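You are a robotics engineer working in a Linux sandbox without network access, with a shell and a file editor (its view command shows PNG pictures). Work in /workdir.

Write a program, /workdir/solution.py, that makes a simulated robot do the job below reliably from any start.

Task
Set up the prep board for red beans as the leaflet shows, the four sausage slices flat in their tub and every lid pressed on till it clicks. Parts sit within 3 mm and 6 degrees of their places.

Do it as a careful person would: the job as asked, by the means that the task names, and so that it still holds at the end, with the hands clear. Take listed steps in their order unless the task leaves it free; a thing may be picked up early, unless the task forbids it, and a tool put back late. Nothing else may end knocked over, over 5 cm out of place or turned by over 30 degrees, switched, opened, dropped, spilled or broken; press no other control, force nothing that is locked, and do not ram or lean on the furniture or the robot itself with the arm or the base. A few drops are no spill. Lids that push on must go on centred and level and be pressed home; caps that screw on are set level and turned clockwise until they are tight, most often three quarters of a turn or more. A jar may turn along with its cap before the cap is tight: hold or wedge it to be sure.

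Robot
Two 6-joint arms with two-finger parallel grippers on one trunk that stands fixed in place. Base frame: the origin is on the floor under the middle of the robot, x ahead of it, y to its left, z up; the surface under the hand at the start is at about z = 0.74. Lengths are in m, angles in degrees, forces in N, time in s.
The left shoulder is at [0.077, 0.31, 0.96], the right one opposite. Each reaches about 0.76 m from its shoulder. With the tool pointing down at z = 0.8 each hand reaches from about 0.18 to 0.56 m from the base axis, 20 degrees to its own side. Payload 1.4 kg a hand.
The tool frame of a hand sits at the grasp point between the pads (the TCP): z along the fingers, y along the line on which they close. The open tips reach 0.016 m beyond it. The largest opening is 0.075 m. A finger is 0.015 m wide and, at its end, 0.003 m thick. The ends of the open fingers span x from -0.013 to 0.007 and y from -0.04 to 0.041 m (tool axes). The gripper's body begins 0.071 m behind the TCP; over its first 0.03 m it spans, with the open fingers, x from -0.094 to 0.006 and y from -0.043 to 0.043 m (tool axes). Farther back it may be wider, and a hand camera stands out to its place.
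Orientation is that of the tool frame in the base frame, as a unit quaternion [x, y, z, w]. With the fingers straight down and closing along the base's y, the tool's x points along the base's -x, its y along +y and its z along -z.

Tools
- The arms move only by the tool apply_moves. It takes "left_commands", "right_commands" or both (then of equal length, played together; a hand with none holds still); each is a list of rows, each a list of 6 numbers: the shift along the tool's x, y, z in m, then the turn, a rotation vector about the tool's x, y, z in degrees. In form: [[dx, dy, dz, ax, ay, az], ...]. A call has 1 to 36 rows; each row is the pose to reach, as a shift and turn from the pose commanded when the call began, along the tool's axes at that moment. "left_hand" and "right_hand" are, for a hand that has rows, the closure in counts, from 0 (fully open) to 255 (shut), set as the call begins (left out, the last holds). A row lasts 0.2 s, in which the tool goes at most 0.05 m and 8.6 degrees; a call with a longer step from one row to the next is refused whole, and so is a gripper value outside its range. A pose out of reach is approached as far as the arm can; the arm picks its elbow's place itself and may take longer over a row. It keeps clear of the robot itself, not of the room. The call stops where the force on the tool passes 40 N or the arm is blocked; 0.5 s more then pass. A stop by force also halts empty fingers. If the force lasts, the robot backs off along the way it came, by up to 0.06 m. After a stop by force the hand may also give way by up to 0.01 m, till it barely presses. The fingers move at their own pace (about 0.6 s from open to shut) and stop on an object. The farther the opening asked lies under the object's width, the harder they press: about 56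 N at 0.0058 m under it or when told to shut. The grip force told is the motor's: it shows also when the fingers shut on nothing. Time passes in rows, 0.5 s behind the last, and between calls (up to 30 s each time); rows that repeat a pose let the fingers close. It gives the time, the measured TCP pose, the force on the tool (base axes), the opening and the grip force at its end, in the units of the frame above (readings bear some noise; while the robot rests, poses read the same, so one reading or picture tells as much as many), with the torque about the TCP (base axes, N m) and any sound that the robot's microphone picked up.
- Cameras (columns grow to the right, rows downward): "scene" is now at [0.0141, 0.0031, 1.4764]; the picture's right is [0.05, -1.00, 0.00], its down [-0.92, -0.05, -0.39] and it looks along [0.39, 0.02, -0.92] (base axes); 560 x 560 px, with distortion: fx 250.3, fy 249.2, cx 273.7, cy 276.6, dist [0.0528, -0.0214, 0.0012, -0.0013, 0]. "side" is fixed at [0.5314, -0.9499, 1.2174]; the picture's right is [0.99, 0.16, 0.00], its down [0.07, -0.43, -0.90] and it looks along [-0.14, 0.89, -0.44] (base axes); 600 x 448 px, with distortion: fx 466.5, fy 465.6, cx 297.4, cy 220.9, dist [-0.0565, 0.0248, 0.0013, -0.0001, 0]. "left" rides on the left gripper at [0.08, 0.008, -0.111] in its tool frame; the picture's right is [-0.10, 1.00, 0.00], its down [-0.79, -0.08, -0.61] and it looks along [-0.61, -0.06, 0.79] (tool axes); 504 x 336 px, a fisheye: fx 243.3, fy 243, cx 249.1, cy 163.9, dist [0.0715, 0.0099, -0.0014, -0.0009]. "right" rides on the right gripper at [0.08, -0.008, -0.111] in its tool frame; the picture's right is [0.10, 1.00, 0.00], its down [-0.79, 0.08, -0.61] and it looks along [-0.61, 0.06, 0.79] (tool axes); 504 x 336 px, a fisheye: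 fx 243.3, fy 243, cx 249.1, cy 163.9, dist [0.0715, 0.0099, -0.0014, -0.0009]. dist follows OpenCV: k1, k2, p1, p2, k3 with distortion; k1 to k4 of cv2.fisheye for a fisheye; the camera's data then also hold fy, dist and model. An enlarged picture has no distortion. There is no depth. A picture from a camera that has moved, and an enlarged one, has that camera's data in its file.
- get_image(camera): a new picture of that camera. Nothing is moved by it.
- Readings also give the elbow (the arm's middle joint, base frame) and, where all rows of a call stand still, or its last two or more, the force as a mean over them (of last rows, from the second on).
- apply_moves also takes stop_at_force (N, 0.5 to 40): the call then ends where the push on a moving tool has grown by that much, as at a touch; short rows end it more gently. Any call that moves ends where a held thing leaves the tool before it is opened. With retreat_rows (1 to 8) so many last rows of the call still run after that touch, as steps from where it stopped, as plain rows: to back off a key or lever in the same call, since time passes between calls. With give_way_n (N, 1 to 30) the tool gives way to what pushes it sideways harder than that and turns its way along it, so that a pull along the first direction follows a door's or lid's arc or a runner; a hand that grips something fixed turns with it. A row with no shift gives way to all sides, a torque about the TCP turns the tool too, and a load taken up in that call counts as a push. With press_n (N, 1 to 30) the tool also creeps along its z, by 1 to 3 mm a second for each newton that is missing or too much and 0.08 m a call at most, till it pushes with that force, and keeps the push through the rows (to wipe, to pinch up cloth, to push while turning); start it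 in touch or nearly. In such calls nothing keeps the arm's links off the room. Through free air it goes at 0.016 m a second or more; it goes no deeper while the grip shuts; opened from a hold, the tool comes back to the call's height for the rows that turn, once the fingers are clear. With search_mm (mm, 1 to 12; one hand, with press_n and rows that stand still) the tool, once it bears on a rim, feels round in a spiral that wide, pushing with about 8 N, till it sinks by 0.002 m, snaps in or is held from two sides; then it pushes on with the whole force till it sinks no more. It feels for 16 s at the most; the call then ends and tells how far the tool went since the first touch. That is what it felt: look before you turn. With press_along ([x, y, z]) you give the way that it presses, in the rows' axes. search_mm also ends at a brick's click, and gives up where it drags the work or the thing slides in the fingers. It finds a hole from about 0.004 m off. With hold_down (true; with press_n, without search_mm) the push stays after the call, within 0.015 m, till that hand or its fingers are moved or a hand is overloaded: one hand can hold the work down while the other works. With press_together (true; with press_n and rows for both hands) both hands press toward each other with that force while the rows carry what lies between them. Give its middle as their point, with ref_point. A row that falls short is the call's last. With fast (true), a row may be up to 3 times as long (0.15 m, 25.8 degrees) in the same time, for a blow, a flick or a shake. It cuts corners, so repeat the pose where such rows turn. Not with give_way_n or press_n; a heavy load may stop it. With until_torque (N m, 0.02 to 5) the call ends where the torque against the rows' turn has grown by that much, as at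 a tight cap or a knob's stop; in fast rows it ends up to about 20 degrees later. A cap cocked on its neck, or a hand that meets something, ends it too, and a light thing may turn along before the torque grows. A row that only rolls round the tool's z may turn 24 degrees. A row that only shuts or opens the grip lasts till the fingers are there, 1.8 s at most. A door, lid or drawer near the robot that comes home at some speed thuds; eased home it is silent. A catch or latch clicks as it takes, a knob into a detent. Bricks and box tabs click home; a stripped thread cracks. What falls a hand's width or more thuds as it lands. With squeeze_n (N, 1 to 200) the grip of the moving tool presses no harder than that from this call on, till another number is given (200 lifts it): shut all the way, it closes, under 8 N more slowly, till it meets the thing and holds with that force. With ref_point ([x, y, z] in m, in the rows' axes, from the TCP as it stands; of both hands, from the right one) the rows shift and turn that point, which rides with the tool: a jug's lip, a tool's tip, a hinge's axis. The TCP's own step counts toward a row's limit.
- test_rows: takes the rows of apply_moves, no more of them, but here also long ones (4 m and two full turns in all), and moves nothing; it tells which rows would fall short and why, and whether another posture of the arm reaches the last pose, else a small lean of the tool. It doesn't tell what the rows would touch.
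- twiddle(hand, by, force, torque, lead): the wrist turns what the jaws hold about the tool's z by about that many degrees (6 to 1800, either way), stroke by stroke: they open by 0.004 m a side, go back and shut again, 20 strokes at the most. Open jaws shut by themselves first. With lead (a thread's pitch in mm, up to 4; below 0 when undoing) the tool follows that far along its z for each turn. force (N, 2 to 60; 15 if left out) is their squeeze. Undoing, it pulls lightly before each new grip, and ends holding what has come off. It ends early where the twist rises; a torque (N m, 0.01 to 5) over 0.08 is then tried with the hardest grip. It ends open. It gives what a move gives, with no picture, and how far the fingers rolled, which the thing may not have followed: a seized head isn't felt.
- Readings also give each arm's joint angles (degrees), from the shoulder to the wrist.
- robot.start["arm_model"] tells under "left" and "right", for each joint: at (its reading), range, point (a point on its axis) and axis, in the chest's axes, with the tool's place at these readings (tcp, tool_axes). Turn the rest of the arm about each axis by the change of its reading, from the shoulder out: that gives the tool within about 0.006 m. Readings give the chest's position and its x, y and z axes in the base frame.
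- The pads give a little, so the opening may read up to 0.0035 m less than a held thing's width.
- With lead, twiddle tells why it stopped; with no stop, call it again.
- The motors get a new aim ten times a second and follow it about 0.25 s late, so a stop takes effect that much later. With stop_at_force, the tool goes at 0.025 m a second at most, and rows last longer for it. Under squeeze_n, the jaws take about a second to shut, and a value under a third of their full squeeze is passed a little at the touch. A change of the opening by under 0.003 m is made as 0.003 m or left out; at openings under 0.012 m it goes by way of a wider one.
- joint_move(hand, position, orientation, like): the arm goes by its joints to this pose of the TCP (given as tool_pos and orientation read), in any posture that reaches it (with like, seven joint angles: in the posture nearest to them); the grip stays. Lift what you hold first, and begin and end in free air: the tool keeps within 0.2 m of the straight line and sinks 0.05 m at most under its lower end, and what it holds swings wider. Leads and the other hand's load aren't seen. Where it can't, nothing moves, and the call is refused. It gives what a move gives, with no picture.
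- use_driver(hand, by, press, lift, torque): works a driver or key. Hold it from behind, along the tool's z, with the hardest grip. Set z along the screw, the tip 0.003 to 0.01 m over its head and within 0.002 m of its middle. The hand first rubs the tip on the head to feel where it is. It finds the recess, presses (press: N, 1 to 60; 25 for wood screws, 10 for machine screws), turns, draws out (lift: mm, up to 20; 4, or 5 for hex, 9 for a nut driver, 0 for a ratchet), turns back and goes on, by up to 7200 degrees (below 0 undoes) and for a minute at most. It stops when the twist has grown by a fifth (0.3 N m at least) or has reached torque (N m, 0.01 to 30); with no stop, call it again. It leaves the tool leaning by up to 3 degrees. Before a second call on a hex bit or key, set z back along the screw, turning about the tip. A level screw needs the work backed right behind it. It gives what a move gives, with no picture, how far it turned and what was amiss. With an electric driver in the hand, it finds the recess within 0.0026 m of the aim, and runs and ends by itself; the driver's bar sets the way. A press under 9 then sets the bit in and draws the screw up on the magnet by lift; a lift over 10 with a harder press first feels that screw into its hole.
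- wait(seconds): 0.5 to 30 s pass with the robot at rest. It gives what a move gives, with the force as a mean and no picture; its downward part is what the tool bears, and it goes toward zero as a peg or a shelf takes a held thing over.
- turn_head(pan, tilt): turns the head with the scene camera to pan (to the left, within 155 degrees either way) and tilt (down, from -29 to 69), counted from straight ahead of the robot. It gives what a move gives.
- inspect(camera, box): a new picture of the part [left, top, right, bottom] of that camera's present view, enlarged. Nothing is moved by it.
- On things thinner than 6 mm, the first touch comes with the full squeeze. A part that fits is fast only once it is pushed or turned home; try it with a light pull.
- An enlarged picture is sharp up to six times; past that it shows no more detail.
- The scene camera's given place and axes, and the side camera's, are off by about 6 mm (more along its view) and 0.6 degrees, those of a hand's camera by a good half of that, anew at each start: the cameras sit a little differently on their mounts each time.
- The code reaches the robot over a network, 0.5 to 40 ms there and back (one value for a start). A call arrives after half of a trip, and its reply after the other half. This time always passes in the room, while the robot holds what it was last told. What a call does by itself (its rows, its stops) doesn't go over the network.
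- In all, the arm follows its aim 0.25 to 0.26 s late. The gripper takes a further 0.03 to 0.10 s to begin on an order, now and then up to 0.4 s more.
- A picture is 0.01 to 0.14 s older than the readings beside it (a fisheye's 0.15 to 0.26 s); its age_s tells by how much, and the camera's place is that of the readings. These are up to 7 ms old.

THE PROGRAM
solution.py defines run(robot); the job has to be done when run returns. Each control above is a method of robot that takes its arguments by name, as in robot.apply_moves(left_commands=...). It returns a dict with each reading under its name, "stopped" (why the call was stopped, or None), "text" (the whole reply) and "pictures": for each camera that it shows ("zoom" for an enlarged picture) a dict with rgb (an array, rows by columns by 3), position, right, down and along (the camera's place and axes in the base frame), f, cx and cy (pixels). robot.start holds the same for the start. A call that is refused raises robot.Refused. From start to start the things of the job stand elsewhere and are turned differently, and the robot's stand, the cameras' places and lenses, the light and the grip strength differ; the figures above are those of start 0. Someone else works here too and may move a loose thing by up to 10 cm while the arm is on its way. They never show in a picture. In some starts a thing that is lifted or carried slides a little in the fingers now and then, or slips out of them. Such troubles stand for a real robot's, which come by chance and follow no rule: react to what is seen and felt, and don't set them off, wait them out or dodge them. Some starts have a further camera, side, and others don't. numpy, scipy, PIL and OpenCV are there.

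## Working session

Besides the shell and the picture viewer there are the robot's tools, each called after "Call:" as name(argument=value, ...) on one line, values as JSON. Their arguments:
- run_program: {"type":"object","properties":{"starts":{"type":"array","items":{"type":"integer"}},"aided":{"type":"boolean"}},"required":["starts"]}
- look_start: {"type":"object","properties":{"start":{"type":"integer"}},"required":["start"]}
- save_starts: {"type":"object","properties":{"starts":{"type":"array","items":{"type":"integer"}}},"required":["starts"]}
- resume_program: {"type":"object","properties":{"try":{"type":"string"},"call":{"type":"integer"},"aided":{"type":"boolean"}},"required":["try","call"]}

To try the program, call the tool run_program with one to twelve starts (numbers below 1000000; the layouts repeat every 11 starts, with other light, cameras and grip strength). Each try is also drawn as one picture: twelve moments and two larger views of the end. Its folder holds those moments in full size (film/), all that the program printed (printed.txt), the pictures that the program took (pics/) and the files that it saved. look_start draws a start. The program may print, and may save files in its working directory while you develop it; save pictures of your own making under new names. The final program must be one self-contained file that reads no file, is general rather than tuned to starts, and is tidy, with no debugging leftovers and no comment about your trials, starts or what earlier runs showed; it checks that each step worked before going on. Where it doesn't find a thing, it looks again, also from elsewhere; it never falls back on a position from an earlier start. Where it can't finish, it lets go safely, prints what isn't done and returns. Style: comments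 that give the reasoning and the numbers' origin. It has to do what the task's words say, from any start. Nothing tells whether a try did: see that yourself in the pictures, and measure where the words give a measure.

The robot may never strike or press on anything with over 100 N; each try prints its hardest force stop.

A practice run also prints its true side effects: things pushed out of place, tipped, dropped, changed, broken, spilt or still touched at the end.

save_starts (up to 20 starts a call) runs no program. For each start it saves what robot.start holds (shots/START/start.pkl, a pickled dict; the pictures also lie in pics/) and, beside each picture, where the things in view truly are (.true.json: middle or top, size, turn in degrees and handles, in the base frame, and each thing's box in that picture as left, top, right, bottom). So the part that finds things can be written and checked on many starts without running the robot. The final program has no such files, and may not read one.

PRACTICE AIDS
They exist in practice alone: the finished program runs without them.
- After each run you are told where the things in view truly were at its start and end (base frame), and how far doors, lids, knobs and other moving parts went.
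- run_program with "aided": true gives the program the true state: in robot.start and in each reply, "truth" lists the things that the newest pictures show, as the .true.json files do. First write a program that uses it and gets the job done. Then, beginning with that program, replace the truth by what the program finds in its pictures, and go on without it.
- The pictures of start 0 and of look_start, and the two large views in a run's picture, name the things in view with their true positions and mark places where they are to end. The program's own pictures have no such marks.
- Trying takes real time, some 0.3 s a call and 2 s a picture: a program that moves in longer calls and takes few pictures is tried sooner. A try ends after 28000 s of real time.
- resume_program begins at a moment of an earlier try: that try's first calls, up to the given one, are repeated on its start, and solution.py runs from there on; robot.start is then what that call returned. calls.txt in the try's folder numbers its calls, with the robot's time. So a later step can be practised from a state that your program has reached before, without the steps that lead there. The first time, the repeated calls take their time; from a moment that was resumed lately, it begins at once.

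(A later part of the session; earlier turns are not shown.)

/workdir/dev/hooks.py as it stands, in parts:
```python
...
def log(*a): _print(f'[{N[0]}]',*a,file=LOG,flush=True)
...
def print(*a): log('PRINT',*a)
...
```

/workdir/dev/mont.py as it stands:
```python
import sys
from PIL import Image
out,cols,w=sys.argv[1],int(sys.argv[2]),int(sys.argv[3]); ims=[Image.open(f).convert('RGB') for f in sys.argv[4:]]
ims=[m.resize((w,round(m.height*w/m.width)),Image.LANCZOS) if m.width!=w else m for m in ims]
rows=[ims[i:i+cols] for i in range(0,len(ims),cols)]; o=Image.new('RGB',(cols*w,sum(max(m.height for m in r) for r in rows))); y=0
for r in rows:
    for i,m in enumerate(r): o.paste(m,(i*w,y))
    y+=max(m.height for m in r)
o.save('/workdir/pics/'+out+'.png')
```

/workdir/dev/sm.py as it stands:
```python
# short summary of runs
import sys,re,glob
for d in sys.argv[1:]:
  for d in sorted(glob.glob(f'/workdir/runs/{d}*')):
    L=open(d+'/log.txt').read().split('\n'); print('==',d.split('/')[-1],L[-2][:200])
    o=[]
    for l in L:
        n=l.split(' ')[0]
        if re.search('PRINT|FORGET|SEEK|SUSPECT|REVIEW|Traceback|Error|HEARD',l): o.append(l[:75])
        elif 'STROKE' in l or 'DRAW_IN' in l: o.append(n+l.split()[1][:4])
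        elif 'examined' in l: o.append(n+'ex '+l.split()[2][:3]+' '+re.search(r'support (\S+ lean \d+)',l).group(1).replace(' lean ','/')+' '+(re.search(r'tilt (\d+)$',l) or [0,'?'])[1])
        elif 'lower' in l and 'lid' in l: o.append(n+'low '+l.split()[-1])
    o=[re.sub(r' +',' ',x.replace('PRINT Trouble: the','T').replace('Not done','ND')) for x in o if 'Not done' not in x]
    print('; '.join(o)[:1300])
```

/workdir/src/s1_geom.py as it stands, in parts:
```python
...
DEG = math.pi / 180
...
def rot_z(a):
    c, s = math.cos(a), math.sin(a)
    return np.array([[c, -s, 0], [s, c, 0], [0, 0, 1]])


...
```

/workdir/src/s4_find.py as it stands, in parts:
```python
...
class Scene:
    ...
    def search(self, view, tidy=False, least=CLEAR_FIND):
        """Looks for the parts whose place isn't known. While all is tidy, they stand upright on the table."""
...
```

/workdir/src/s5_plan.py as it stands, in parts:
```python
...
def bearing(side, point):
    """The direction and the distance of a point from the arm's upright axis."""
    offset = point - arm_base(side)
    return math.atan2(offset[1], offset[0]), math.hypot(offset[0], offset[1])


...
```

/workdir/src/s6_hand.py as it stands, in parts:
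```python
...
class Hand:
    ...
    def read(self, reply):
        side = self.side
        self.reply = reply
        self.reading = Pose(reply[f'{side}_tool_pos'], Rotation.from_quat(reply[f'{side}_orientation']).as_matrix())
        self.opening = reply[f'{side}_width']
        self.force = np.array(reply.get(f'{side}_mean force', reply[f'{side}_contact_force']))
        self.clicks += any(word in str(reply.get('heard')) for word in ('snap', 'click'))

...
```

Call:
run_program(starts=[60,61,62,63,64,65], aided=true)

```text
start 60: the program ran to its end; ended at 1358 s after 636 calls; force stops 0; side effects: none; picture: runs/038_start60/film.png
truly, at the start (base frame, m): prep board middle [0.453, 0.022, 0.751], turned 37.0 degrees; celery tub middle [0.663, 0.318, 0.77], turned 38.0 degrees; pepper tub middle [0.561, 0.249, 0.77], turned -141.0 degrees; onion tub middle [0.538, 0.357, 0.77], turned -160.0 degrees; sausage tub middle [0.472, 0.272, 0.77], turned -167.0 degrees; cajun seasoning jar middle [0.398, 0.339, 0.768], turned 22.0 degrees; black pepper jar middle [0.446, 0.475, 0.768], turned 69.0 degrees; bouillon jar middle [0.742, 0.253, 0.768], turned 134.0 degrees; thyme jar middle [0.368, 0.256, 0.768], turned -134.0 degrees; thick sausage slice middle [0.612, -0.199, 0.746], turned 172.0 degrees; thick sausage slice middle [0.518, -0.42, 0.746], turned -110.0 degrees; thick sausage slice middle [0.51, -0.263, 0.751], turned 134.0 degrees; thick sausage slice middle [0.298, -0.292, 0.746], turned 102.0 degrees; tub lid middle [0.692, -0.366, 0.747], turned -21.0 degrees; tub lid middle [0.527, -0.546, 0.747], turned 9.0 degrees; tub lid middle [0.419, -0.481, 0.747], turned 50.0 degrees
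truly, at the end (base frame, m): prep board middle [0.453, 0.022, 0.751], turned 37.0 degrees; celery tub middle [0.33, -0.015, 0.778], turned -11.0 degrees; pepper tub middle [0.395, 0.032, 0.778], turned -116.0 degrees; onion tub middle [0.459, 0.08, 0.778], turned -149.0 degrees; sausage tub middle [0.523, 0.128, 0.778], turned -167.0 degrees; cajun seasoning jar middle [0.377, -0.078, 0.776], turned 37.0 degrees; black pepper jar middle [0.441, -0.03, 0.776], turned 35.0 degrees; bouillon jar middle [0.505, 0.017, 0.776], turned 37.0 degrees; thyme jar middle [0.569, 0.065, 0.776], turned 36.0 degrees; thick sausage slice middle [0.523, 0.128, 0.758], turned -57.0 degrees; thick sausage slice middle [0.523, 0.128, 0.783], turned 31.0 degrees; thick sausage slice middle [0.524, 0.126, 0.796], turned -136.0 degrees; thick sausage slice middle [0.523, 0.128, 0.771], turned 153.0 degrees; tub lid middle [0.33, -0.015, 0.807], turned 29.0 degrees; tub lid middle [0.395, 0.032, 0.807], turned 79.0 degrees; tub lid middle [0.459, 0.08, 0.807], turned 120.0 degrees

start 61: the program ran to its end; ended at 1090 s after 520 calls; force stops 0; side effects: none; picture: runs/038_start61/film.png
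truly, at the start (base frame, m): prep board middle [0.516, -0.118, 0.751], turned -89.0 degrees; celery tub middle [0.595, 0.295, 0.77], turned -165.0 degrees; pepper tub middle [0.412, 0.343, 0.77], turned -20.0 degrees; onion tub middle [0.505, 0.123, 0.77], turned -128.0 degrees; sausage tub middle [0.367, 0.144, 0.77], turned 83.0 degrees; cajun seasoning jar middle [0.682, 0.12, 0.768], turned 19.0 degrees; black pepper jar middle [0.727, 0.255, 0.768], turned 12.0 degrees; bouillon jar middle [0.64, -0.052, 0.768], turned 109.0 degrees; thyme jar middle [0.356, 0.034, 0.768], turned -19.0 degrees; thick sausage slice middle [0.364, -0.515, 0.746], turned 147.0 degrees; thick sausage slice middle [0.314, -0.176, 0.746], turned -150.0 degrees; thick sausage slice middle [0.601, -0.327, 0.746], turned -169.0 degrees; thick sausage slice middle [0.255, -0.303, 0.746], turned -113.0 degrees; tub lid middle [0.332, -0.254, 0.747], turned 10.0 degrees; tub lid middle [0.613, -0.468, 0.747], turned 44.0 degrees; tub lid middle [0.482, -0.523, 0.747], turned 89.0 degrees
truly, at the end (base frame, m): prep board middle [0.516, -0.118, 0.751], turned -89.0 degrees; celery tub middle [0.557, 0.003, 0.778], turned 145.0 degrees; pepper tub middle [0.558, -0.077, 0.778], turned -70.0 degrees; onion tub middle [0.559, -0.158, 0.778], turned -128.0 degrees; sausage tub middle [0.561, -0.238, 0.778], turned 83.0 degrees; cajun seasoning jar middle [0.478, 0.001, 0.776], turned -90.0 degrees; black pepper jar middle [0.479, -0.079, 0.776], turned -89.0 degrees; bouillon jar middle [0.482, -0.159, 0.776], turned -88.0 degrees; thyme jar middle [0.482, -0.239, 0.776], turned -90.0 degrees; thick sausage slice middle [0.561, -0.237, 0.758], turned 178.0 degrees; thick sausage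 slice middle [0.559, -0.237, 0.771], turned 151.0 degrees; thick sausage slice middle [0.56, -0.238, 0.796], turned -132.0 degrees; thick sausage slice middle [0.559, -0.238, 0.783], turned -42.0 degrees; tub lid middle [0.557, 0.003, 0.807], turned -11.0 degrees; tub lid middle [0.558, -0.077, 0.807], turned 134.0 degrees; tub lid middle [0.559, -0.158, 0.807], turned 179.0 degrees

start 62: the program ran to its end; ended at 1225 s after 594 calls; force stops 0; side effects: none; picture: runs/038_start62/film.png
truly, at the start (base frame, m): prep board middle [0.438, 0.044, 0.751], turned -172.0 degrees; celery tub middle [0.696, 0.233, 0.77], turned -139.0 degrees; pepper tub middle [0.4, 0.33, 0.77], turned 59.0 degrees; onion tub middle [0.563, -0.146, 0.77], turned 4.0 degrees; sausage tub middle [0.634, 0.423, 0.77], turned -8.0 degrees; cajun seasoning jar middle [0.382, 0.194, 0.768], turned 164.0 degrees; black pepper jar middle [0.615, 0.208, 0.768], turned 22.0 degrees; bouillon jar middle [0.565, 0.351, 0.768], turned 18.0 degrees; thyme jar middle [0.531, 0.21, 0.768], turned -24.0 degrees; thick sausage slice middle [0.523, -0.488, 0.746], turned 78.0 degrees; thick sausage slice middle [0.29, -0.276, 0.746], turned -121.0 degrees; thick sausage slice middle [0.442, -0.305, 0.75], turned -135.0 degrees; thick sausage slice middle [0.431, -0.125, 0.746], turned 170.0 degrees; tub lid middle [0.644, -0.267, 0.747], turned -14.0 degrees; tub lid middle [0.751, -0.373, 0.747], turned -35.0 degrees; tub lid middle [0.387, -0.481, 0.747], turned 43.0 degrees
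truly, at the end (base frame, m): prep board middle [0.438, 0.044, 0.751], turned -172.0 degrees; celery tub middle [0.563, 0.019, 0.778], turned -158.0 degrees; pepper tub middle [0.484, 0.008, 0.778], turned 49.0 degrees; onion tub middle [0.404, -0.002, 0.778], turned 10.0 degrees; sausage tub middle [0.325, -0.013, 0.778], turned -72.0 degrees; cajun seasoning jar middle [0.551, 0.095, 0.776], turned -172.0 degrees; black pepper jar middle [0.472, 0.085, 0.776], turned -173.0 degrees; bouillon jar middle [0.394, 0.075, 0.776], turned -174.0 degrees; thyme jar middle [0.314, 0.063, 0.776], turned -173.0 degrees; thick sausage slice middle [0.327, -0.013, 0.758], turned 131.0 degrees; thick sausage slice middle [0.324, -0.012, 0.783], turned -161.0 degrees; thick sausage slice middle [0.326, -0.012, 0.796], turned -64.0 degrees; thick sausage slice middle [0.324, -0.014, 0.771], turned 180.0 degrees; tub lid middle [0.563, 0.019, 0.807], turned 16.0 degrees; tub lid middle [0.484, 0.008, 0.807], turned 3.0 degrees; tub lid middle [0.404, -0.002, 0.807], turned 79.0 degrees

start 63: the program ran to its end; ended at 1670 s after 818 calls; force stops 0; side effects: none; picture: runs/038_start63/film.png
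truly, at the start (base frame, m): prep board middle [0.448, 0.091, 0.751], turned 175.0 degrees; celery tub middle [0.784, 0.445, 0.77], turned -166.0 degrees; pepper tub middle [0.677, 0.241, 0.77], turned 61.0 degrees; onion tub middle [0.392, 0.373, 0.77], turned 46.0 degrees; sausage tub middle [0.458, 0.511, 0.77], turned -140.0 degrees; cajun seasoning jar middle [0.642, 0.602, 0.768], turned 180.0 degrees; black pepper jar middle [0.468, 0.242, 0.768], turned 80.0 degrees; bouillon jar middle [0.396, 0.593, 0.768], turned -67.0 degrees; thyme jar middle [0.667, 0.096, 0.768], turned -63.0 degrees; thick sausage slice middle [0.562, -0.411, 0.746], turned 173.0 degrees; thick sausage slice middle [0.536, -0.166, 0.75], turned 131.0 degrees; thick sausage slice middle [0.667, 0.026, 0.746], turned 44.0 degrees; thick sausage slice middle [0.417, -0.253, 0.746], turned 114.0 degrees; tub lid middle [0.707, -0.073, 0.747], turned 36.0 degrees; tub lid middle [0.687, -0.379, 0.747], turned -133.0 degrees; tub lid middle [0.531, -0.307, 0.747], turned 60.0 degrees
truly, at the end (base frame, m): prep board middle [0.448, 0.091, 0.751], turned 175.0 degrees; celery tub middle [0.565, 0.039, 0.778], turned -146.0 degrees; pepper tub middle [0.485, 0.046, 0.778], turned 25.0 degrees; onion tub middle [0.406, 0.052, 0.778], turned 37.0 degrees; sausage tub middle [0.325, 0.059, 0.778], turned -150.0 degrees; cajun seasoning jar middle [0.571, 0.116, 0.776], turned 175.0 degrees; black pepper jar middle [0.491, 0.123, 0.776], turned 173.0 degrees; bouillon jar middle [0.411, 0.131, 0.776], turned 172.0 degrees; thyme jar middle [0.332, 0.138, 0.776], turned 174.0 degrees; thick sausage slice middle [0.325, 0.059, 0.758], turned -138.0 degrees; thick sausage slice middle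 [0.325, 0.06, 0.796], turned 161.0 degrees; thick sausage slice middle [0.324, 0.06, 0.783], turned -6.0 degrees; thick sausage slice middle [0.325, 0.059, 0.771], turned 104.0 degrees; tub lid middle [0.565, 0.039, 0.807], turned 50.0 degrees; tub lid middle [0.485, 0.046, 0.807], turned -123.0 degrees; tub lid middle [0.411, 0.053, 0.811], turned 58.0 degrees

start 64: the program ran to its end; ended at 1237 s after 581 calls; force stops 0; side effects: none; picture: runs/038_start64/film.png
truly, at the start (base frame, m): prep board middle [0.514, -0.135, 0.751], turned -94.0 degrees; celery tub middle [0.582, 0.08, 0.77], turned 179.0 degrees; pepper tub middle [0.521, 0.341, 0.77], turned -35.0 degrees; onion tub middle [0.353, 0.129, 0.77], turned -142.0 degrees; sausage tub middle [0.469, 0.117, 0.77], turned 102.0 degrees; cajun seasoning jar middle [0.32, 0.236, 0.768], turned 97.0 degrees; black pepper jar middle [0.558, 0.16, 0.768], turned -146.0 degrees; bouillon jar middle [0.667, 0.222, 0.768], turned -5.0 degrees; thyme jar middle [0.508, 0.254, 0.768], turned -37.0 degrees; thick sausage slice middle [0.747, -0.425, 0.746], turned -60.0 degrees; thick sausage slice middle [0.332, -0.344, 0.746], turned 25.0 degrees; thick sausage slice middle [0.435, -0.531, 0.746], turned 90.0 degrees; thick sausage slice middle [0.358, -0.003, 0.746], turned -89.0 degrees; tub lid middle [0.611, -0.369, 0.747], turned -88.0 degrees; tub lid middle [0.497, -0.652, 0.747], turned 45.0 degrees; tub lid middle [0.608, -0.65, 0.747], turned 83.0 degrees
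truly, at the end (base frame, m): prep board middle [0.514, -0.135, 0.751], turned -94.0 degrees; celery tub middle [0.565, -0.018, 0.778], turned -172.0 degrees; pepper tub middle [0.56, -0.098, 0.778], turned 173.0 degrees; onion tub middle [0.554, -0.179, 0.778], turned -152.0 degrees; sausage tub middle [0.548, -0.259, 0.778], turned 101.0 degrees; cajun seasoning jar middle [0.486, -0.014, 0.776], turned -94.0 degrees; black pepper jar middle [0.48, -0.093, 0.776], turned -94.0 degrees; bouillon jar middle [0.476, -0.172, 0.776], turned -95.0 degrees; thyme jar middle [0.47, -0.254, 0.776], turned -94.0 degrees; thick sausage slice middle [0.549, -0.26, 0.796], turned -49.0 degrees; thick sausage slice middle [0.547, -0.258, 0.771], turned 65.0 degrees; thick sausage slice middle [0.548, -0.259, 0.758], turned 120.0 degrees; thick sausage slice middle [0.55, -0.254, 0.783], turned -158.0 degrees; tub lid middle [0.565, -0.018, 0.807], turned -29.0 degrees; tub lid middle [0.56, -0.098, 0.807], turned 129.0 degrees; tub lid middle [0.554, -0.179, 0.807], turned 173.0 degrees

start 65: the program ran to its end; ended at 1055 s after 502 calls; force stops 0; side effects: none; picture: runs/038_start65/film.png
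truly, at the start (base frame, m): prep board middle [0.509, 0.085, 0.751], turned -88.0 degrees; celery tub middle [0.7, 0.425, 0.77], turned 104.0 degrees; pepper tub middle [0.361, 0.31, 0.77], turned -113.0 degrees; onion tub middle [0.65, 0.196, 0.77], turned -100.0 degrees; sausage tub middle [0.593, 0.528, 0.77], turned -93.0 degrees; cajun seasoning jar middle [0.726, 0.52, 0.768], turned -44.0 degrees; black pepper jar middle [0.499, 0.332, 0.768], turned 87.0 degrees; bouillon jar middle [0.606, 0.375, 0.768], turned -6.0 degrees; thyme jar middle [0.494, 0.497, 0.768], turned 91.0 degrees; thick sausage slice middle [0.496, -0.301, 0.746], turned 7.0 degrees; thick sausage slice middle [0.366, 0.076, 0.746], turned -150.0 degrees; thick sausage slice middle [0.419, -0.144, 0.746], turned -47.0 degrees; thick sausage slice middle [0.294, 0.109, 0.746], turned -83.0 degrees; tub lid middle [0.657, -0.123, 0.747], turned 29.0 degrees; tub lid middle [0.641, -0.389, 0.747], turned -145.0 degrees; tub lid middle [0.38, -0.379, 0.747], turned -17.0 degrees
truly, at the end (base frame, m): prep board middle [0.51, 0.085, 0.751], turned -88.0 degrees; celery tub middle [0.547, 0.207, 0.778], turned 55.0 degrees; pepper tub middle [0.551, 0.127, 0.778], turned -173.0 degrees; onion tub middle [0.554, 0.046, 0.778], turned -156.0 degrees; sausage tub middle [0.557, -0.033, 0.778], turned -176.0 degrees; cajun seasoning jar middle [0.47, 0.203, 0.776], turned -89.0 degrees; black pepper jar middle [0.473, 0.124, 0.776], turned -88.0 degrees; bouillon jar middle [0.475, 0.044, 0.776], turned -87.0 degrees; thyme jar middle [0.478, -0.035, 0.776], turned -89.0 degrees; thick sausage slice middle [0.555, -0.034, 0.796], turned 87.0 degrees; thick sausage slice middle [0.556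, -0.032, 0.771], turned -140.0 degrees; thick sausage slice middle [0.557, -0.035, 0.783], turned 3.0 degrees; thick sausage slice middle [0.556, -0.033, 0.758], turned -103.0 degrees; tub lid middle [0.547, 0.207, 0.807], turned 69.0 degrees; tub lid middle [0.551, 0.127, 0.807], turned -85.0 degrees; tub lid middle [0.554, 0.046, 0.807], turned 73.0 degrees
```

```bash
cd /workdir/dev; python3 sm.py 038; cat rng.sh
```

```text
== 038_start60 [636] END []
[73] T green tub is not where it was.; [78] REVIEW doubts ['green tub']; [78] FORGET green tub [0.5601 0.2558 0.74 ] False; [80] FORGET green tub [0.613 0.2374 0.74 ] False; [304]ex sau 0.85/0 0; [328]low 0.0; [334]ex red 0.66/2 0; [367]low -0.3; [373]ex whi 0.77/2 0; [406]low -0.9; [410]ex gre 0.56/0 0; [440]low -1.5; [444]ex yel 0.48/1 0; [633] REVIEW doubts ['brown jar']; [635]ex bro 0.81/0 0
== 038_start61 [520] END []
[194] T sausage slice is not where it was.; [200] REVIEW doubts ['sausage slice']; [200] FORGET sausage slice [ 0.6013 -0.3187 0.74 ] False; [201] FORGET sausage slice [ 0.6318 -0.3877 0.74 ] False; [224]ex sau 0.58/0 0; [249]low -1.0; [253]ex yel 0.59/1 0; [279]low -2.3; [283]ex gre 0.43/1 0; [307]low -1.3; [311]ex whi 0.65/0 0; [336]low 0.4; [340]ex red 0.57/1 0
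== 038_start62 [594] END []
[27]DRAW; [32]STRO; [41]DRAW; [45]STRO; [54]DRAW; [59]STRO; [68]DRAW; [72]STRO; [233] T right hand stopped in row 9 (right hand): the held; [240] FORGET sausage slice [ 0.4001 -0.1219 0.74 ] False; [263]ex sau 0.88/0 0; [283]low -1.3; [287]ex yel 0.62/0 0; [309] held green lid 0.33 SUSPECT [-2.8, 0.4, 7.6, 0.2, 2.7, -0.2] change; [311] held green lid 0.55 SUSPECT [-0.6, 0.1, 4.0, 0.1, 3.3, -0.1] change; [317]low 0.9; [321]ex gre 0.5/0 0; [350]low 3.4; [354]ex whi 0.65/10 11; [356]STRO; [362]ex whi 0.56/2 0; [364]STRO; [392]low -0.7; [396]ex red 0.38/2 0; [542] PRINT The label of the brown jar is askew.
== 038_start63 [818] END ['white tub', 'white lid']
[27]DRAW; [32]STRO; [41]DRAW; [46]STRO; [232]ex sau 0.88/0 0; [253]low 2.6; [257]ex yel 0.58/8 9; [261]STRO; [267]ex yel 0.64/1 0; [269]STRO; [299]low 0.6; [303]ex gre 0.49/11 0; [307]STRO; [313]ex gre 0.47/10 0; [317]STRO; [323]ex gre 0.48/10 0; [325]STRO; [350]low 6.7; [354]ex whi 0.72/11 13; [356]STRO; [362]ex whi 0.72/11 13; [364]STRO; [370]ex whi 0.7/11 13; [372]STRO; [385] T white lid has not clicked.; [393]ex whi 0.65/11 13; [396]STRO; [410] T white lid has not clicked.; [418]ex whi 0.68/10 12; [420] FORGET white lid [0.4095 0.0474 0.8032] False; [443]low -0.9; [447]ex red 0.42/2 12; [455] Tre is no way to bring the white lid to its place.; [461] REVIEW doubts ['white tub', 'white lid']; [463]ex whi 0.32/0 0; [463] FORGET white tub [0.4051 0.0486 0.748 ] True; [463] FORGET white lid [0.4485 0.0162 0.781 ] False; [464] FORGET white tub [0.4049 0.0509 0.762 ] False; [466] SEEK white tub; [472] FORGET white tub [ 0.5342 -0.0292 0.74 ] False; [474] SEEK white tub; [480] FORGET white tub [0.7326 0.2664 0.74 ] False; [489] T white tub is not where it was.; [495] FORGET white tub [0.7474 0.2455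 0.7568] False; [504] T white tub is not where it was.; [510] FORGET white tub [0.7529 0.2845 0.7548] False; [519] T white tub is not where it was.; [525] FORGET white tub [0.7495 0.2441 0.
== 038_start64 [581] END []
[27]DRAW; [32]STRO; [41]DRAW; [45]STRO; [54]DRAW; [58]STRO; [67]DRAW; [71]STRO; [80]DRAW; [84]STRO; [276]ex sau 0.69/0 0; [297]low 0.1; [301]ex yel 0.58/0 0; [326]low -1.9; [330]ex gre 0.49/11 0; [332]STRO; [338]ex gre 0.45/11 0; [340]STRO; [346]ex gre 0.39/2 0; [348]STRO; [372]low -1.3; [376]ex whi 0.72/1 0; [403]low 1.7; [407]ex red 0.73/1 0
== 038_start65 [502] END []
[57] T left hand stopped in row 9 (left hand): the held th; [64] FORGET white tub [0.6661 0.2355 0.74 ] False; [212]ex sau 0.8/0 0; [235]low 0.3; [239]ex red 0.51/1 0; [269]low 0.2; [275]ex whi 0.72/1 0; [297]low -1.4; [320]low 0.6; [324]ex gre 0.51/1 0; [347]low -0.7; [368]low 0.7; [372]ex yel 0.62/1 0
#!/bin/bash
awk -v a=$2 -v b=$3 '{n=substr($1,2)+0} n>=a&&n<=b' /workdir/runs/$1/log.txt | grep -v "${4:-zzzz}" | sed -E 's/err=\[[^]]*\] //; s/ +/ /g; s/.pace.: //; s/.lag.: 0.022,? ?//; s/nearest old.*//; s/ op=None//; s/ t=[0-9.]+//; s/.stop_at_force.: /F/; s/.rest.: /r/' | cut -c1-${5:-170}; echo
```

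```bash
cd /workdir/dev; ./rng.sh 038_start63 326 378 "target\|zz" 190; ./rng.sh 038_start63 410 466 "send\|target" 190
```

```text
[326] r send n=1 {0.003} z=0.8322 F=[-0.2, -0.2, 3.9] w=0.0 g=1.6 
[327] r send n=10 {0.004} z=0.8320 F=[0.9, -0.2, 7.0] w=0.0 g=1.5 
[328] r send n=1 {0.005} z=0.8360 F=[1.5, 1.2, 0.2] w=0.0 g=1.2 
[329] r send n=1 {0.005, r3} z=0.8317 F=[1.2, 0.4, 6.4] w=0.0 g=1.4 
[330] r send n=1 {0.005, r3} z=0.8305 F=[-1.8, -1.8, 9.0] w=0.0 g=2.0 
[331] r send n=1 {0.005, r3} z=0.8291 F=[-0.7, -0.5, 13.1] w=0.0 g=1.1 
[332] r send n=1 {0.005, r3} z=0.8268 F=[0.8, 0.6, 17.5] w=0.0 g=1.4 heard=snap
[333] r send n=5 z=0.8320 F=[0.8, 0.3, 0.3] w=0.0 g=1.7 
[333] TAKE white lid Hold right tilt 10 bite 1 rel 1 at [ 0.5329 -0.3113 0.74 ] r=0.473 cost 0.1
[334] r send n=5 {0.035, r0} z=0.8453 F=[0.2, -0.2, -0.6] w=0.0 g=1.2 
[335] r send n=12 {0.035, r5} op=0.075 z=0.8482 F=[-1.0, -0.2, -0.3] w=0.0745 g=0.0 
[336] view (0.9, 314) corr [1.1, -0.3, -1.0, -0.0, -0.0, -0.3] {'white lid': 0.72}
[337] r send n=1 {0.01, r3} z=0.7844 F=[-0.5, -0.1, 0.6] w=0.0745 g=0.0 
[338] view (0.68, 76) corr [0.6, -0.4, -1.3, 0.1, 0.1, 0.0] {'white lid': 0.58}
[339] r send n=1 {0.01, } z=0.7769 F=[0.1, -0.4, 0.4] w=0.0745 g=0.1 
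[340] r send n=1 {0.005, F8} z=0.7613 F=[-0.3, 0.3, 0.7] w=0.0745 g=0.1 
[341] r send n=1 {0.005, F8} z=0.7601 F=[-1.5, -0.2, 0.3] w=0.0745 g=0.1 
[342] r send n=0 {r7, 'squeeze_n': 15} op=0 z=0.7595 F=[-1.2, -0.1, 0.4] w=0.059 g=12.7 
[343] r send n=0 z=0.7595 F=[-1.7, -0.1, -0.2] w=0.059 g=13.1 
[343] PUT_ON white lid Hold right tilt 10 bite 1 rel -45 at [0.4077 0.0492 0.8025] r=0.493 cost 0.4
[344] TRUE new place tub lid [0.531, -0.307, 0.834] tilt 0 
[344] r send n=5 {0.035, r0} z=0.8469 F=[-0.9, 0.2, 0.2] w=0.059 g=12.7 
[345] TRUE new place tub lid [0.41, 0.053, 0.838] tilt 0 
[345] r send n=12 {0.035, r5} z=0.8503 F=[0.1, 0.4, 0.1] w=0.059 g=12.8 
[346] view (0.92, 588) corr [1.1, -0.5, 0.3, 0.3, 0.2, 0.1] {}
[346] held white lid 0.68 change [-0.7, -0.4, -1.3, -0.1, -1.4, 0.0] lean 1.2 foot [0.4092 0.0494 0.8322] | est-true [-4.2, -0.2, 1.2] tilt 0
[347] r send n=1 {0.01, r3} z=0.8340 F=[-2.2, -1.7, -0.2] w=0.059 g=13.0 
[348] view (0.84, 295) corr [0.2, 0.7, 0.2, -0.2, 0.0, 0.0] {}
[348] held white lid 0.69 change [-0.2, -0.1, -0.3, -0.1, -0.5, 0.0] lean 0.6 foot [0.4096 0.049 0.8164] | est-true [-3.7, -0.5, 1.4] tilt 1
[349] r send n=1 {0.003, } z=0.8275 F=[-1.1, -1.1, 0.0] w=0.059 g=12.9 
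[350] r send n=1 {0.003, F6} z=0.8269 F=[-2.0, -1.9, -0.6] w=0.059 g=12.5 TOUCH
[350] lower white lid left 6.7
[351] r send n=0 {r4} op=0.0696 z=0.8264 F=[-0.0, 0.2, 0.0] w=0.07 g=0.0 
[351] PRESS_HOME white lid
[352] TRUE new place tub lid [0.41, 0.052, 0.812] tilt 13 
[352] r send n=5 {0.035, r0} z=0.8467 F=[1.1, 1.4, 0.0] w=0.07 g=0.2 
[353] r send n=8 {0.035, r5} op=0.075 z=0.8632 F=[2.1, 2.2, 0.2] w=0.0751 g=0.0 
[354] view (0.71, 511) corr [0.3, -1.5, -0.9, -0.2, -0.1, -0.3] {'green lid': 0.33, 'white lid': 0.29}
[354] examined white lid white lid Hold right tilt 10 bite 0 rel 5 at [0.4078 0.0491 0.8025] r=0.493 cost 0.2 support 0.72 lean 11 | est-true [-0.9, 0.0, -2.0] tilt 13
[355] r send n=0 {r4, 'squeeze_n': 40} op=0 z=0.8639 F=[-0.2, -0.3, -0.1] w=0.0 g=9.7 
[356] r send n=1 {0.01, } z=0.8407 F=[0.1, 0.2, 0.3] w=0.0 g=10.4 
[356] STROKE 2.5
[357] r send n=1 {0.003} z=0.8355 F=[-1.1, -1.1, 7.4] w=0.0 g=9.8 
[358] r send n=10 {0.004} z=0.8353 F=[-1.7, -1.9, 7.2] w=0.0 g=9.7 
[359] r send n=1 {0.005} z=0.8378 F=[-1.2, -1.6, 0.4] w=0.0 g=10.0 
[359] PRESS_HOME white lid
[360] r send n=5 {0.035, r0} z=0.8460 F=[1.5, 2.0, -0.3] w=0.0 g=9.9 
[361] r send n=2 {0.035, r5} op=0.075 z=0.8636 F=[1.5, 1.6, -0.2] w=0.0745 g=0.0 
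[362] view (0.73, 521) corr [-0.3, -0.4, 0.4, -0.1, -0.1, 0.1] {'white lid': 0.12}
[362] examined white lid white lid Hold right tilt 10 bite 0 rel 15 at [0.4075 0.0486 0.8025] r=0.492 cost 0.2 support 0.72 lean 11 | est-true [-1.7, -0.5, -0.7] tilt 13
[363] r send n=0 {r4, 'squeeze_n': 40} op=0 z=0.8648 F=[0.8, 0.7, 0.2] w=0.0 g=19.4 
[364] r send n=1 {0.01, } z=0.8411 F=[0.2, 0.2, 0.7] w=0.0 g=19.8 
[364] STROKE 2.5
[365] r send n=1 {0.003} z=0.8360 F=[-0.4, -0.3, 10.3] w=0.0 g=19.5 
[366] r send n=10 {0.004} z=0.8359 F=[1.1, 1.6, 11.4] w=0.0 g=19.1 
[367] r send n=1 {0.005} z=0.8383 F=[-2.6, -2.3, -0.2] w=0.0 g=19.7 
[367] PRESS_HOME white lid
[368] r send n=5 {0.035, r0} z=0.8483 F=[-1.9, -1.5, -0.3] w=0.0 g=19.5 
[369] r send n=1 {0.035, r5} op=0.075 z=0.8649 F=[-0.5, -0.4, -0.5] w=0.0745 g=0.2 
[370] view (0.73, 514) corr [-1.3, 1.1, -0.0, 0.0, 0.0, 0.3] {'green lid': 0.49, 'white lid': 0.1}
[370] examined white lid white lid Hold right tilt 10 bite 0 rel 15 at [0.4071 0.0483 0.8025] r=0.492 cost 0.2 support 0.7 lean 11 | est-true [-1.6, -0.2, -0.7] tilt 13
[371] r send n=0 {r4, 'squeeze_n': 40} op=0 z=0.8671 F=[-1.0, -0.9, -0.3] w=0.0 g=12.5 
[372] r send n=1 {0.01, } z=0.8401 F=[0.2, 0.2, 0.1] w=0.0 g=12.9 
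[372] STROKE 2.5
[373] r send n=1 {0.003} z=0.8360 F=[1.3, 1.5, 12.0] w=0.0 g=12.0 
[374] r send n=10 {0.004} z=0.8362 F=[1.5, 1.6, 10.4] w=0.0 g=12.5 
[375] r send n=1 {0.005} z=0.8379 F=[-1.0, -1.4, 0.0] w=0.0 g=12.2 
[376] r send n=1 {0.005, r3} z=0.8354 F=[0.5, 1.4, 11.1] w=0.0 g=12.7 
[377] r send n=1 {0.005, r3} z=0.8344 F=[-2.1, -2.2, 13.8] w=0.0 g=12.4 
[378] r send n=1 {0.005, r3} z=0.8336 F=[0.0, 0.1, 19.4] w=0.0 g=12.6 

[410] PRINT Trouble: the white lid has not clicked.
[416] SURVEY 17 missing []
[416] PRESS_HOME white lid
[418] view (0.72, 507) corr [-1.0, -1.2, 0.8, 0.1, 0.0, -0.3] {'green lid': 0.48, 'white lid': 0.24}
[418] examined white lid white lid Hold right tilt 18 bite 0 rel 5 at [0.4055 0.0482 0.8025] r=0.491 cost 0.4 support 0.68 lean 10 | est-true [-0.9, -0.1, -0.9] tilt 12
[418] INSPECT white lid [0.4107 0.0469 0.8101] 10
[420] FORGET white lid [0.4095 0.0474 0.8032] False
[421] view (0.73, 428) corr [0.3, -0.4, 0.7, 0.0, -0.1, -0.0] {'white tub': 0.38}
[422] view (0.64, 335) corr [0.1, 0.5, -0.2, -0.2, 0.1, -0.1] {'white tub': 0.44}
[422] made out True (0.0, 0.02)
[422] INSPECTED white lid [0.4449 0.0176 0.7779] lean 116 dir 142 | est-true [-40.4, -22.9, -29.1] tilt 0
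[422] TAKE red lid Hold right tilt 46 bite 2 rel -3 at [ 0.717 -0.2695 0.74 ] r=0.658 cost 1.2
[425] view (0.88, 42) corr [-0.2, -0.2, 1.9, -0.0, 0.1, 0.0] {'red lid': 0.88}
[427] view (0.69, 52) corr [0.3, 0.1, -0.6, -0.2, 0.4, -0.0] {'red lid': 0.69}
[433] PUT_ON red lid Hold right tilt 46 bite 2 rel -3 at [0.325 0.0545 0.8025] r=0.443 cost 2.6
[437] view (0.77, 566) corr [-2.1, -1.4, -0.9, 0.4, -0.2, -0.1] {'white tub': 0.45, 'white lid': 0.24}
[437] held red lid 0.92 change [-0.3, -0.2, -0.8, 0.0, -0.2, -0.0] lean 0.4 foot [0.3225 0.0517 0.8307] | est-true [-88.9, 5.0, 26.7] tilt 12
[439] view (0.7, 379) corr [0.6, 0.4, 0.7, -0.0, 0.0, -0.0] {'white tub': 0.44, 'red tub': 0.39, 'white lid': 0.17}
[439] held red lid 0.79 change [0.4, -0.1, -0.8, 0.1, 0.3, -0.1] lean 0.7 foot [0.3236 0.053 0.8175] | est-true [-87.8, 6.1, 13.5] tilt 12
[443] lower red lid left -0.9
[444] PRESS_HOME red lid
[447] view (0.65, 343) corr [-0.5, 0.1, 0.5, -0.4, 0.0, -0.2] {'white lid': 0.04, 'red lid': 0.3}
[447] examined red lid red lid Hold right tilt 10 bite 0 rel 7 at [0.3253 0.0549 0.8025] r=0.443 cost 0.2 support 0.42 lean 2 | est-true [-87.3, 5.3, -1.9] tilt 12
[455] PRINT Trouble: there is no way to bring the white lid to its place.
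[461] REVIEW doubts ['white tub', 'white lid']
[463] view (0.65, 296) corr [0.3, -0.4, 0.8, 0.2, 0.2, -0.0] {'white tub': 0.32}
[463] examined white tub white tub Hold left tilt 10 bite 0 rel -4 at [0.4048 0.0485 0.748 ] r=0.427 cost 0.3 support 0.32 lean 0 | est-true [-1.2, 1.3, -0.0] tilt 0
[463] FORGET white tub [0.4051 0.0486 0.748 ] True
[463] FORGET white lid [0.4485 0.0162 0.781 ] False
[463] SURVEY 17 missing []
[463] INSPECT white tub [0.4049 0.0509 0.792 ] 0
[464] FORGET white tub [0.4049 0.0509 0.762 ] False
[465] view (0.76, 383) corr [-0.5, -0.6, 0.7, -0.1, 0.1, -0.2] {'green lid': 0.49}
[466] view (0.68, 296) corr [-0.3, 0.5, -1.2, -0.1, -0.1, -0.1] {}
[466] made out False (0.0, 0.05)
[466] INSPECTED white tub none
[466] INSPECT white lid [ 0.7883 -0.7732 0.747 ] 0
[466] INSPECTED white lid [ 0.7883 -0.7732 0.747 ] lean 0 dir -45 | est-true [223.1, -807.2, -60.0] tilt 0
[466] SEEK white tub
```

```bash
cd /workdir/runs/038_start63; python3 ../../dev/mont.py c1 3 560 v0336.jpg v0338.jpg v0346.jpg v0348.jpg v0303.jpg v0354.jpg; grep -h "held .* lid" ../038_*/log.txt ../03[5-7]_*/log.txt | grep -v "red lid" | awk '{print $3}' | sort | uniq -c
```

```text
     35 green
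     39 white
     27 yellow
```

View /workdir/pics/c1.png

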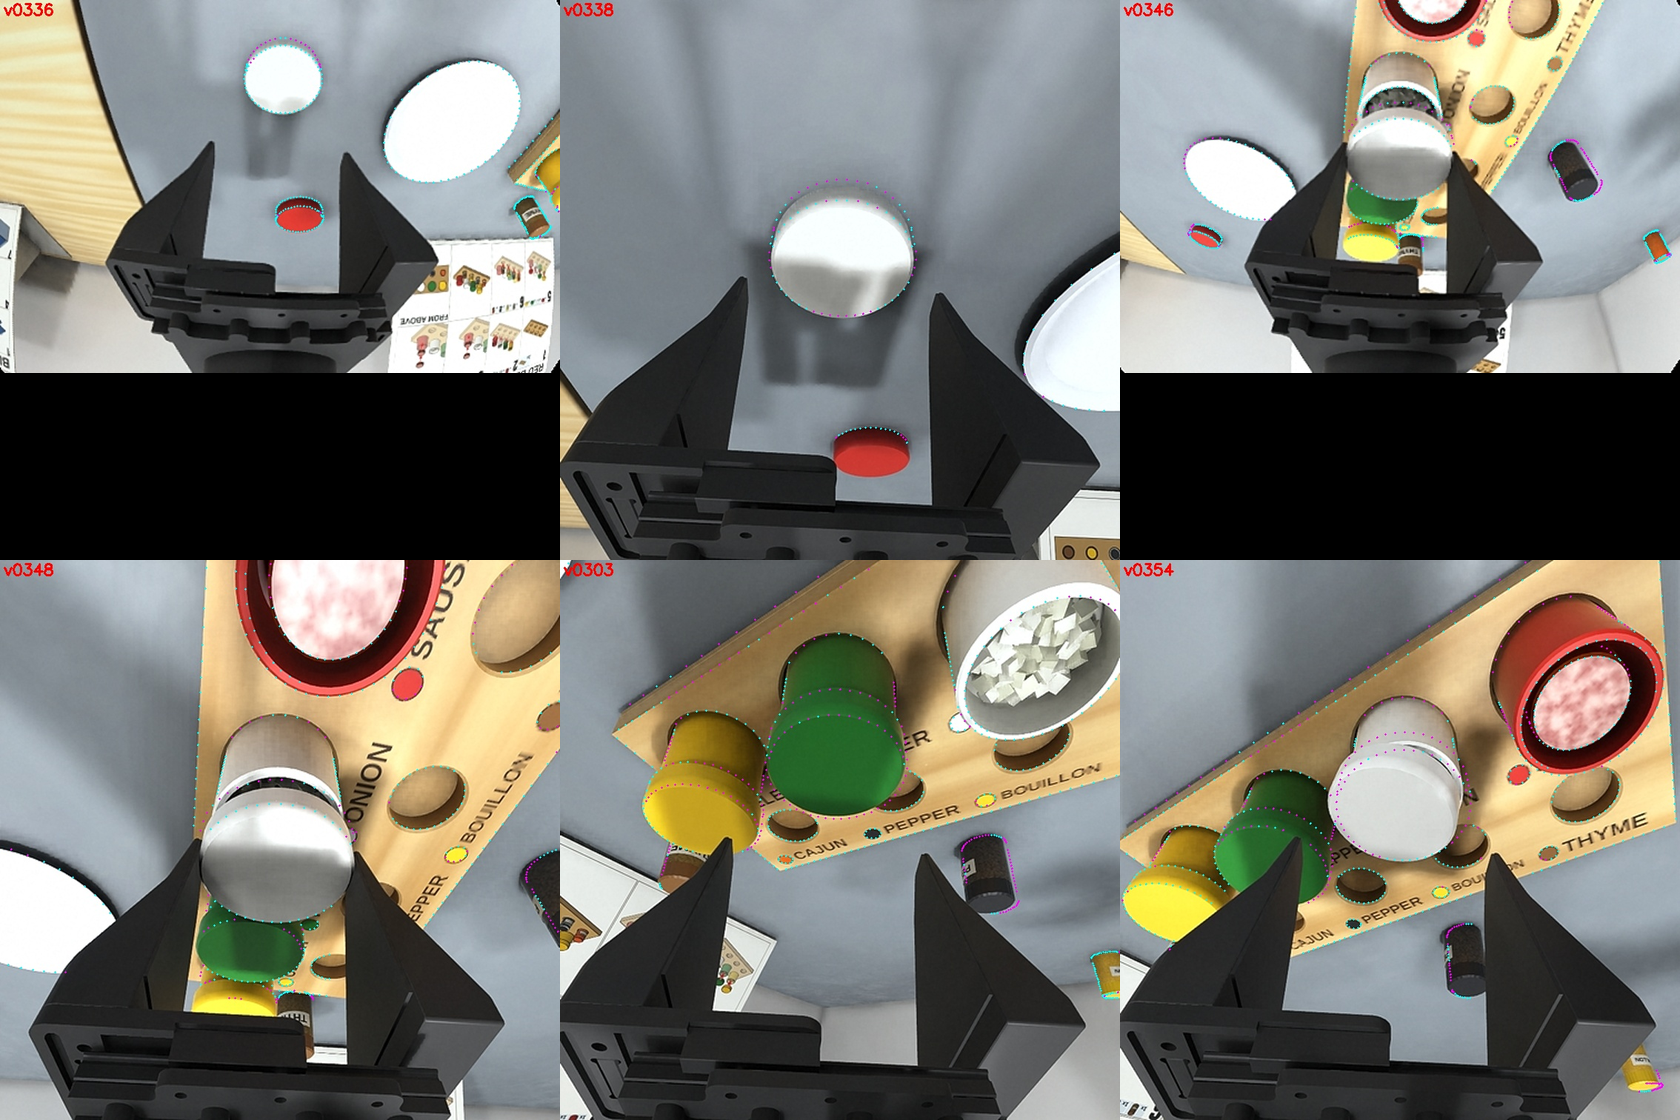

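```bash
cd /workdir/dev; cat > l1.py <<'E'
from lib import *
import re
rows=[]
for d in sorted(glob.glob('/workdir/runs/03[5-9]_*')+glob.glob('/workdir/runs/04*_*')):
    L=open(d+'/log.txt').read().split('\n'); cur=None
    for l in L:
        m=re.search(r'PUT_ON (\w+) lid Hold (\w+) tilt (-?\d+) bite (-?\d+) rel (-?\d+) at \[([^]]*)\]',l)
        if m: cur=dict(col=m[1],side=m[2],tilt=int(m[3]),rel=int(m[5]),p=np.array(m[6].split(),float),e=[])
        m=re.search(r'^\[(\d+)\].*held \w+ lid (\S+) .*lean (\S+) foot.*est-true \[([^]]*)\] tilt (\d+)',l)
        if m and cur: cur['e'].append((int(m[1]),float(m[2]),float(m[3]),np.array(m[4].split(','),float),int(m[5])))
        m=re.search(r'lower \w+ lid left (\S+)',l)
        if m and cur:
            if cur['col']!='red' and cur['e']:
                h=bearing(cur['side'],cur['p'])[0]+cur['rel']*DEG; n,s,lean,e,tt=cur['e'][-1]
                print(d[-11:],n,cur['col'][:3],cur['side'][0],'tilt',cur['tilt'],'sup',s,'lean',lean,tt,'e',(rot_z(-h)@e).round(1),'first',(rot_z(-h)@cur['e'][0][3]).round(1),'low',m[1]); rows.append(rot_z(-h)@e)
            cur=None
rows=np.array(rows); print(rows.mean(0),rows.std(0))
E
python3 l1.py
```

```text
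035_start51 233 yel r tilt 34 sup 0.71 lean 0.5 1 e [ 1.6 -0.2 -0.5] first [ 0.5 -0.3  0.1] low -1.5
035_start51 268 gre r tilt 46 sup 0.65 lean 0.3 0 e [-0.4  0.1  0.1] first [ 1.1 -0.1  0.2] low 1.4
035_start51 303 whi r tilt 10 sup 0.76 lean 0.6 5 e [ 1.1 -0.5 -3.3] first [-3.2 -0.9  1.6] low -1.6
035_start52 220 yel r tilt 49 sup 0.89 lean 0.4 0 e [-2.  -1.   1.1] first [ 0.1 -0.3  0.6] low 1.6
035_start52 291 gre r tilt 38 sup 0.7 lean 0.1 1 e [ 0.8 -0.5  0.2] first [ 1.  -0.3 -0.3] low -0.9
035_start52 318 whi r tilt 10 sup 0.59 lean 0.1 3 e [ 0.6  0.3 -1.4] first [ 1.5 -0.1 -2.5] low -1.1
035_start53 312 yel r tilt 29 sup 0.71 lean 0.2 1 e [ 1.9  0.4 -1.3] first [ 0.6  0.  -0.3] low 1.4
035_start53 344 gre r tilt 24 sup 0.7 lean 0.4 1 e [ 2.7  0.9 -1.9] first [ 2.3  0.8 -2.5] low -1.8
035_start53 371 whi r tilt 46 sup 0.69 lean 0.5 0 e [0.1 0.9 0.7] first [-0.7  0.4  0.3] low -0.9
037_start55 435 whi l tilt 24 sup 0.56 lean 0.9 1 e [-0.5  0.4 -0.4] first [ 0.9 -0.6 -0.4] low 0.1
037_start55 484 gre l tilt 18 sup 0.68 lean 0.5 1 e [ 0.8 -1.  -1.6] first [ 0.7 -0.2 -0.6] low -1.3
037_start56 419 whi r tilt 55 sup 0.63 lean 0.7 0 e [-0.1  0.2  0.5] first [-0.4 -0.1 -2.4] low 2.9
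037_start56 467 gre l tilt 29 sup 0.62 lean 0.2 0 e [ 0.9 -0.7 -0.4] first [ 0.8  0.3 -0.7] low -1.2
037_start56 514 yel l tilt 24 sup 0.72 lean 0.2 1 e [ 1.1  0.6 -1.8] first [ 1.6  0.5 -1.7] low -0.8
037_start57 475 yel r tilt 29 sup 0.74 lean 0.1 1 e [ 1.8  0.1 -1.4] first [ 1.3 -0.2 -0.9] low -0.8
037_start57 503 gre r tilt 49 sup 0.74 lean 0.4 0 e [-1.4  0.   0.4] first [-0.   0.1 -0.2] low 2.2
037_start57 537 whi r tilt 0 sup 0.72 lean 0.3 0 e [ 1.2  0.6 -2.2] first [ 1.2  0.1 -3.3] low 1.3
037_start58 376 whi r tilt 24 sup 0.5 lean 0.1 1 e [ 0.5 -0.5 -0.2] first [ 0.8 -0.1 -1.2] low -1.1
037_start58 408 gre r tilt 46 sup 0.67 lean 0.6 0 e [-1.8  0.6  1. ] first [-1.   0.5  1.4] low 3.6
037_start58 438 yel r tilt 34 sup 0.76 lean 0.4 0 e [-0.1 -0.9 -0.3] first [-0.  -1.4 -0.4] low -1.9
038_start60 361 whi r tilt 24 sup 0.65 lean 0.6 1 e [ 0.6 -0.9 -0.3] first [ 0.8 -0.6 -1.2] low -0.3
038_start60 403 gre r tilt 18 sup 0.54 lean 1.1 1 e [ 0.3 -1.6 -1.6] first [ 0.4 -1.  -1.4] low -0.9
038_start60 436 yel r tilt 42 sup 0.75 lean 0.6 1 e [ 0.4 -1.4  0.1] first [ 0.4 -2.  -0.3] low -1.5
038_start61 243 yel r tilt 29 sup 0.73 lean 0.2 1 e [-0.4 -0.  -0.7] first [-0.5  0.4  0.6] low -1.0
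038_start61 277 gre r tilt 29 sup 0.69 lean 0.5 1 e [ 1.2  1.2 -0.7] first [ 0.8  0.2 -0.8] low -2.3
038_start61 304 whi r tilt 18 sup 0.49 lean 0.6 1 e [-0.8  0.9 -0.4] first [ 0.4  0.3 -1.3] low -1.3
038_start62 281 yel r tilt 34 sup 0.68 lean 0.2 1 e [ 1.7  0.4 -0.3] first [1.4 0.  0. ] low -1.3
038_start62 315 gre r tilt 52 sup 0.95 lean 0.5 3 e [ 3.7  0.2 -2.1] first [0.9 0.4 0.3] low 0.9
038_start62 345 whi r tilt 10 sup 0.64 lean 0.7 1 e [-2.9 -0.5  1.4] first [-2.6 -1.2  1.3] low 3.4
038_start63 250 yel r tilt 46 sup 0.77 lean 0.4 0 e [-1.6  0.2  1. ] first [-0.2  0.5  0.9] low 2.6
038_start63 293 gre r tilt 38 sup 0.77 lean 0.4 1 e [ 0.8  0.1 -0.5] first [ 0.7 -0.3  0.2] low 0.6
038_start63 348 whi r tilt 10 sup 0.69 lean 0.6 1 e [-3.7 -0.5  1.4] first [-4.2 -0.2  1.2] low 6.7
038_start64 295 yel r tilt 29 sup 0.71 lean 0.1 1 e [ 2.1  0.9 -1.3] first [ 0.8  0.2 -0.2] low 0.1
038_start64 323 gre r tilt 24 sup 0.72 lean 0.5 1 e [ 1.7  0.6 -1.3] first [ 2.2  0.4 -2. ] low -1.9
038_start64 370 whi r tilt 46 sup 0.65 lean 0.5 0 e [-0.2  0.6  0.4] first [ 0.1 -0.   0. ] low -1.3
038_start65 263 whi r tilt 38 sup 0.65 lean 0.4 0 e [ 1.2 -0.3 -0.9] first [ 1.2 -0.  -1.1] low 0.2
038_start65 316 gre l tilt 18 sup 0.48 lean 0.8 1 e [ 0.1  0.1 -1.3] first [ 0.5  0.7 -1.6] low 0.6
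038_start65 364 yel l tilt 10 sup 0.65 lean 0.8 1 e [ 0.9  0.4 -1.8] first [ 0.4  0.2 -1.6] low 0.7
[ 0.3619  0.0002 -0.5684] [1.4772 0.6704 1.0892]
```

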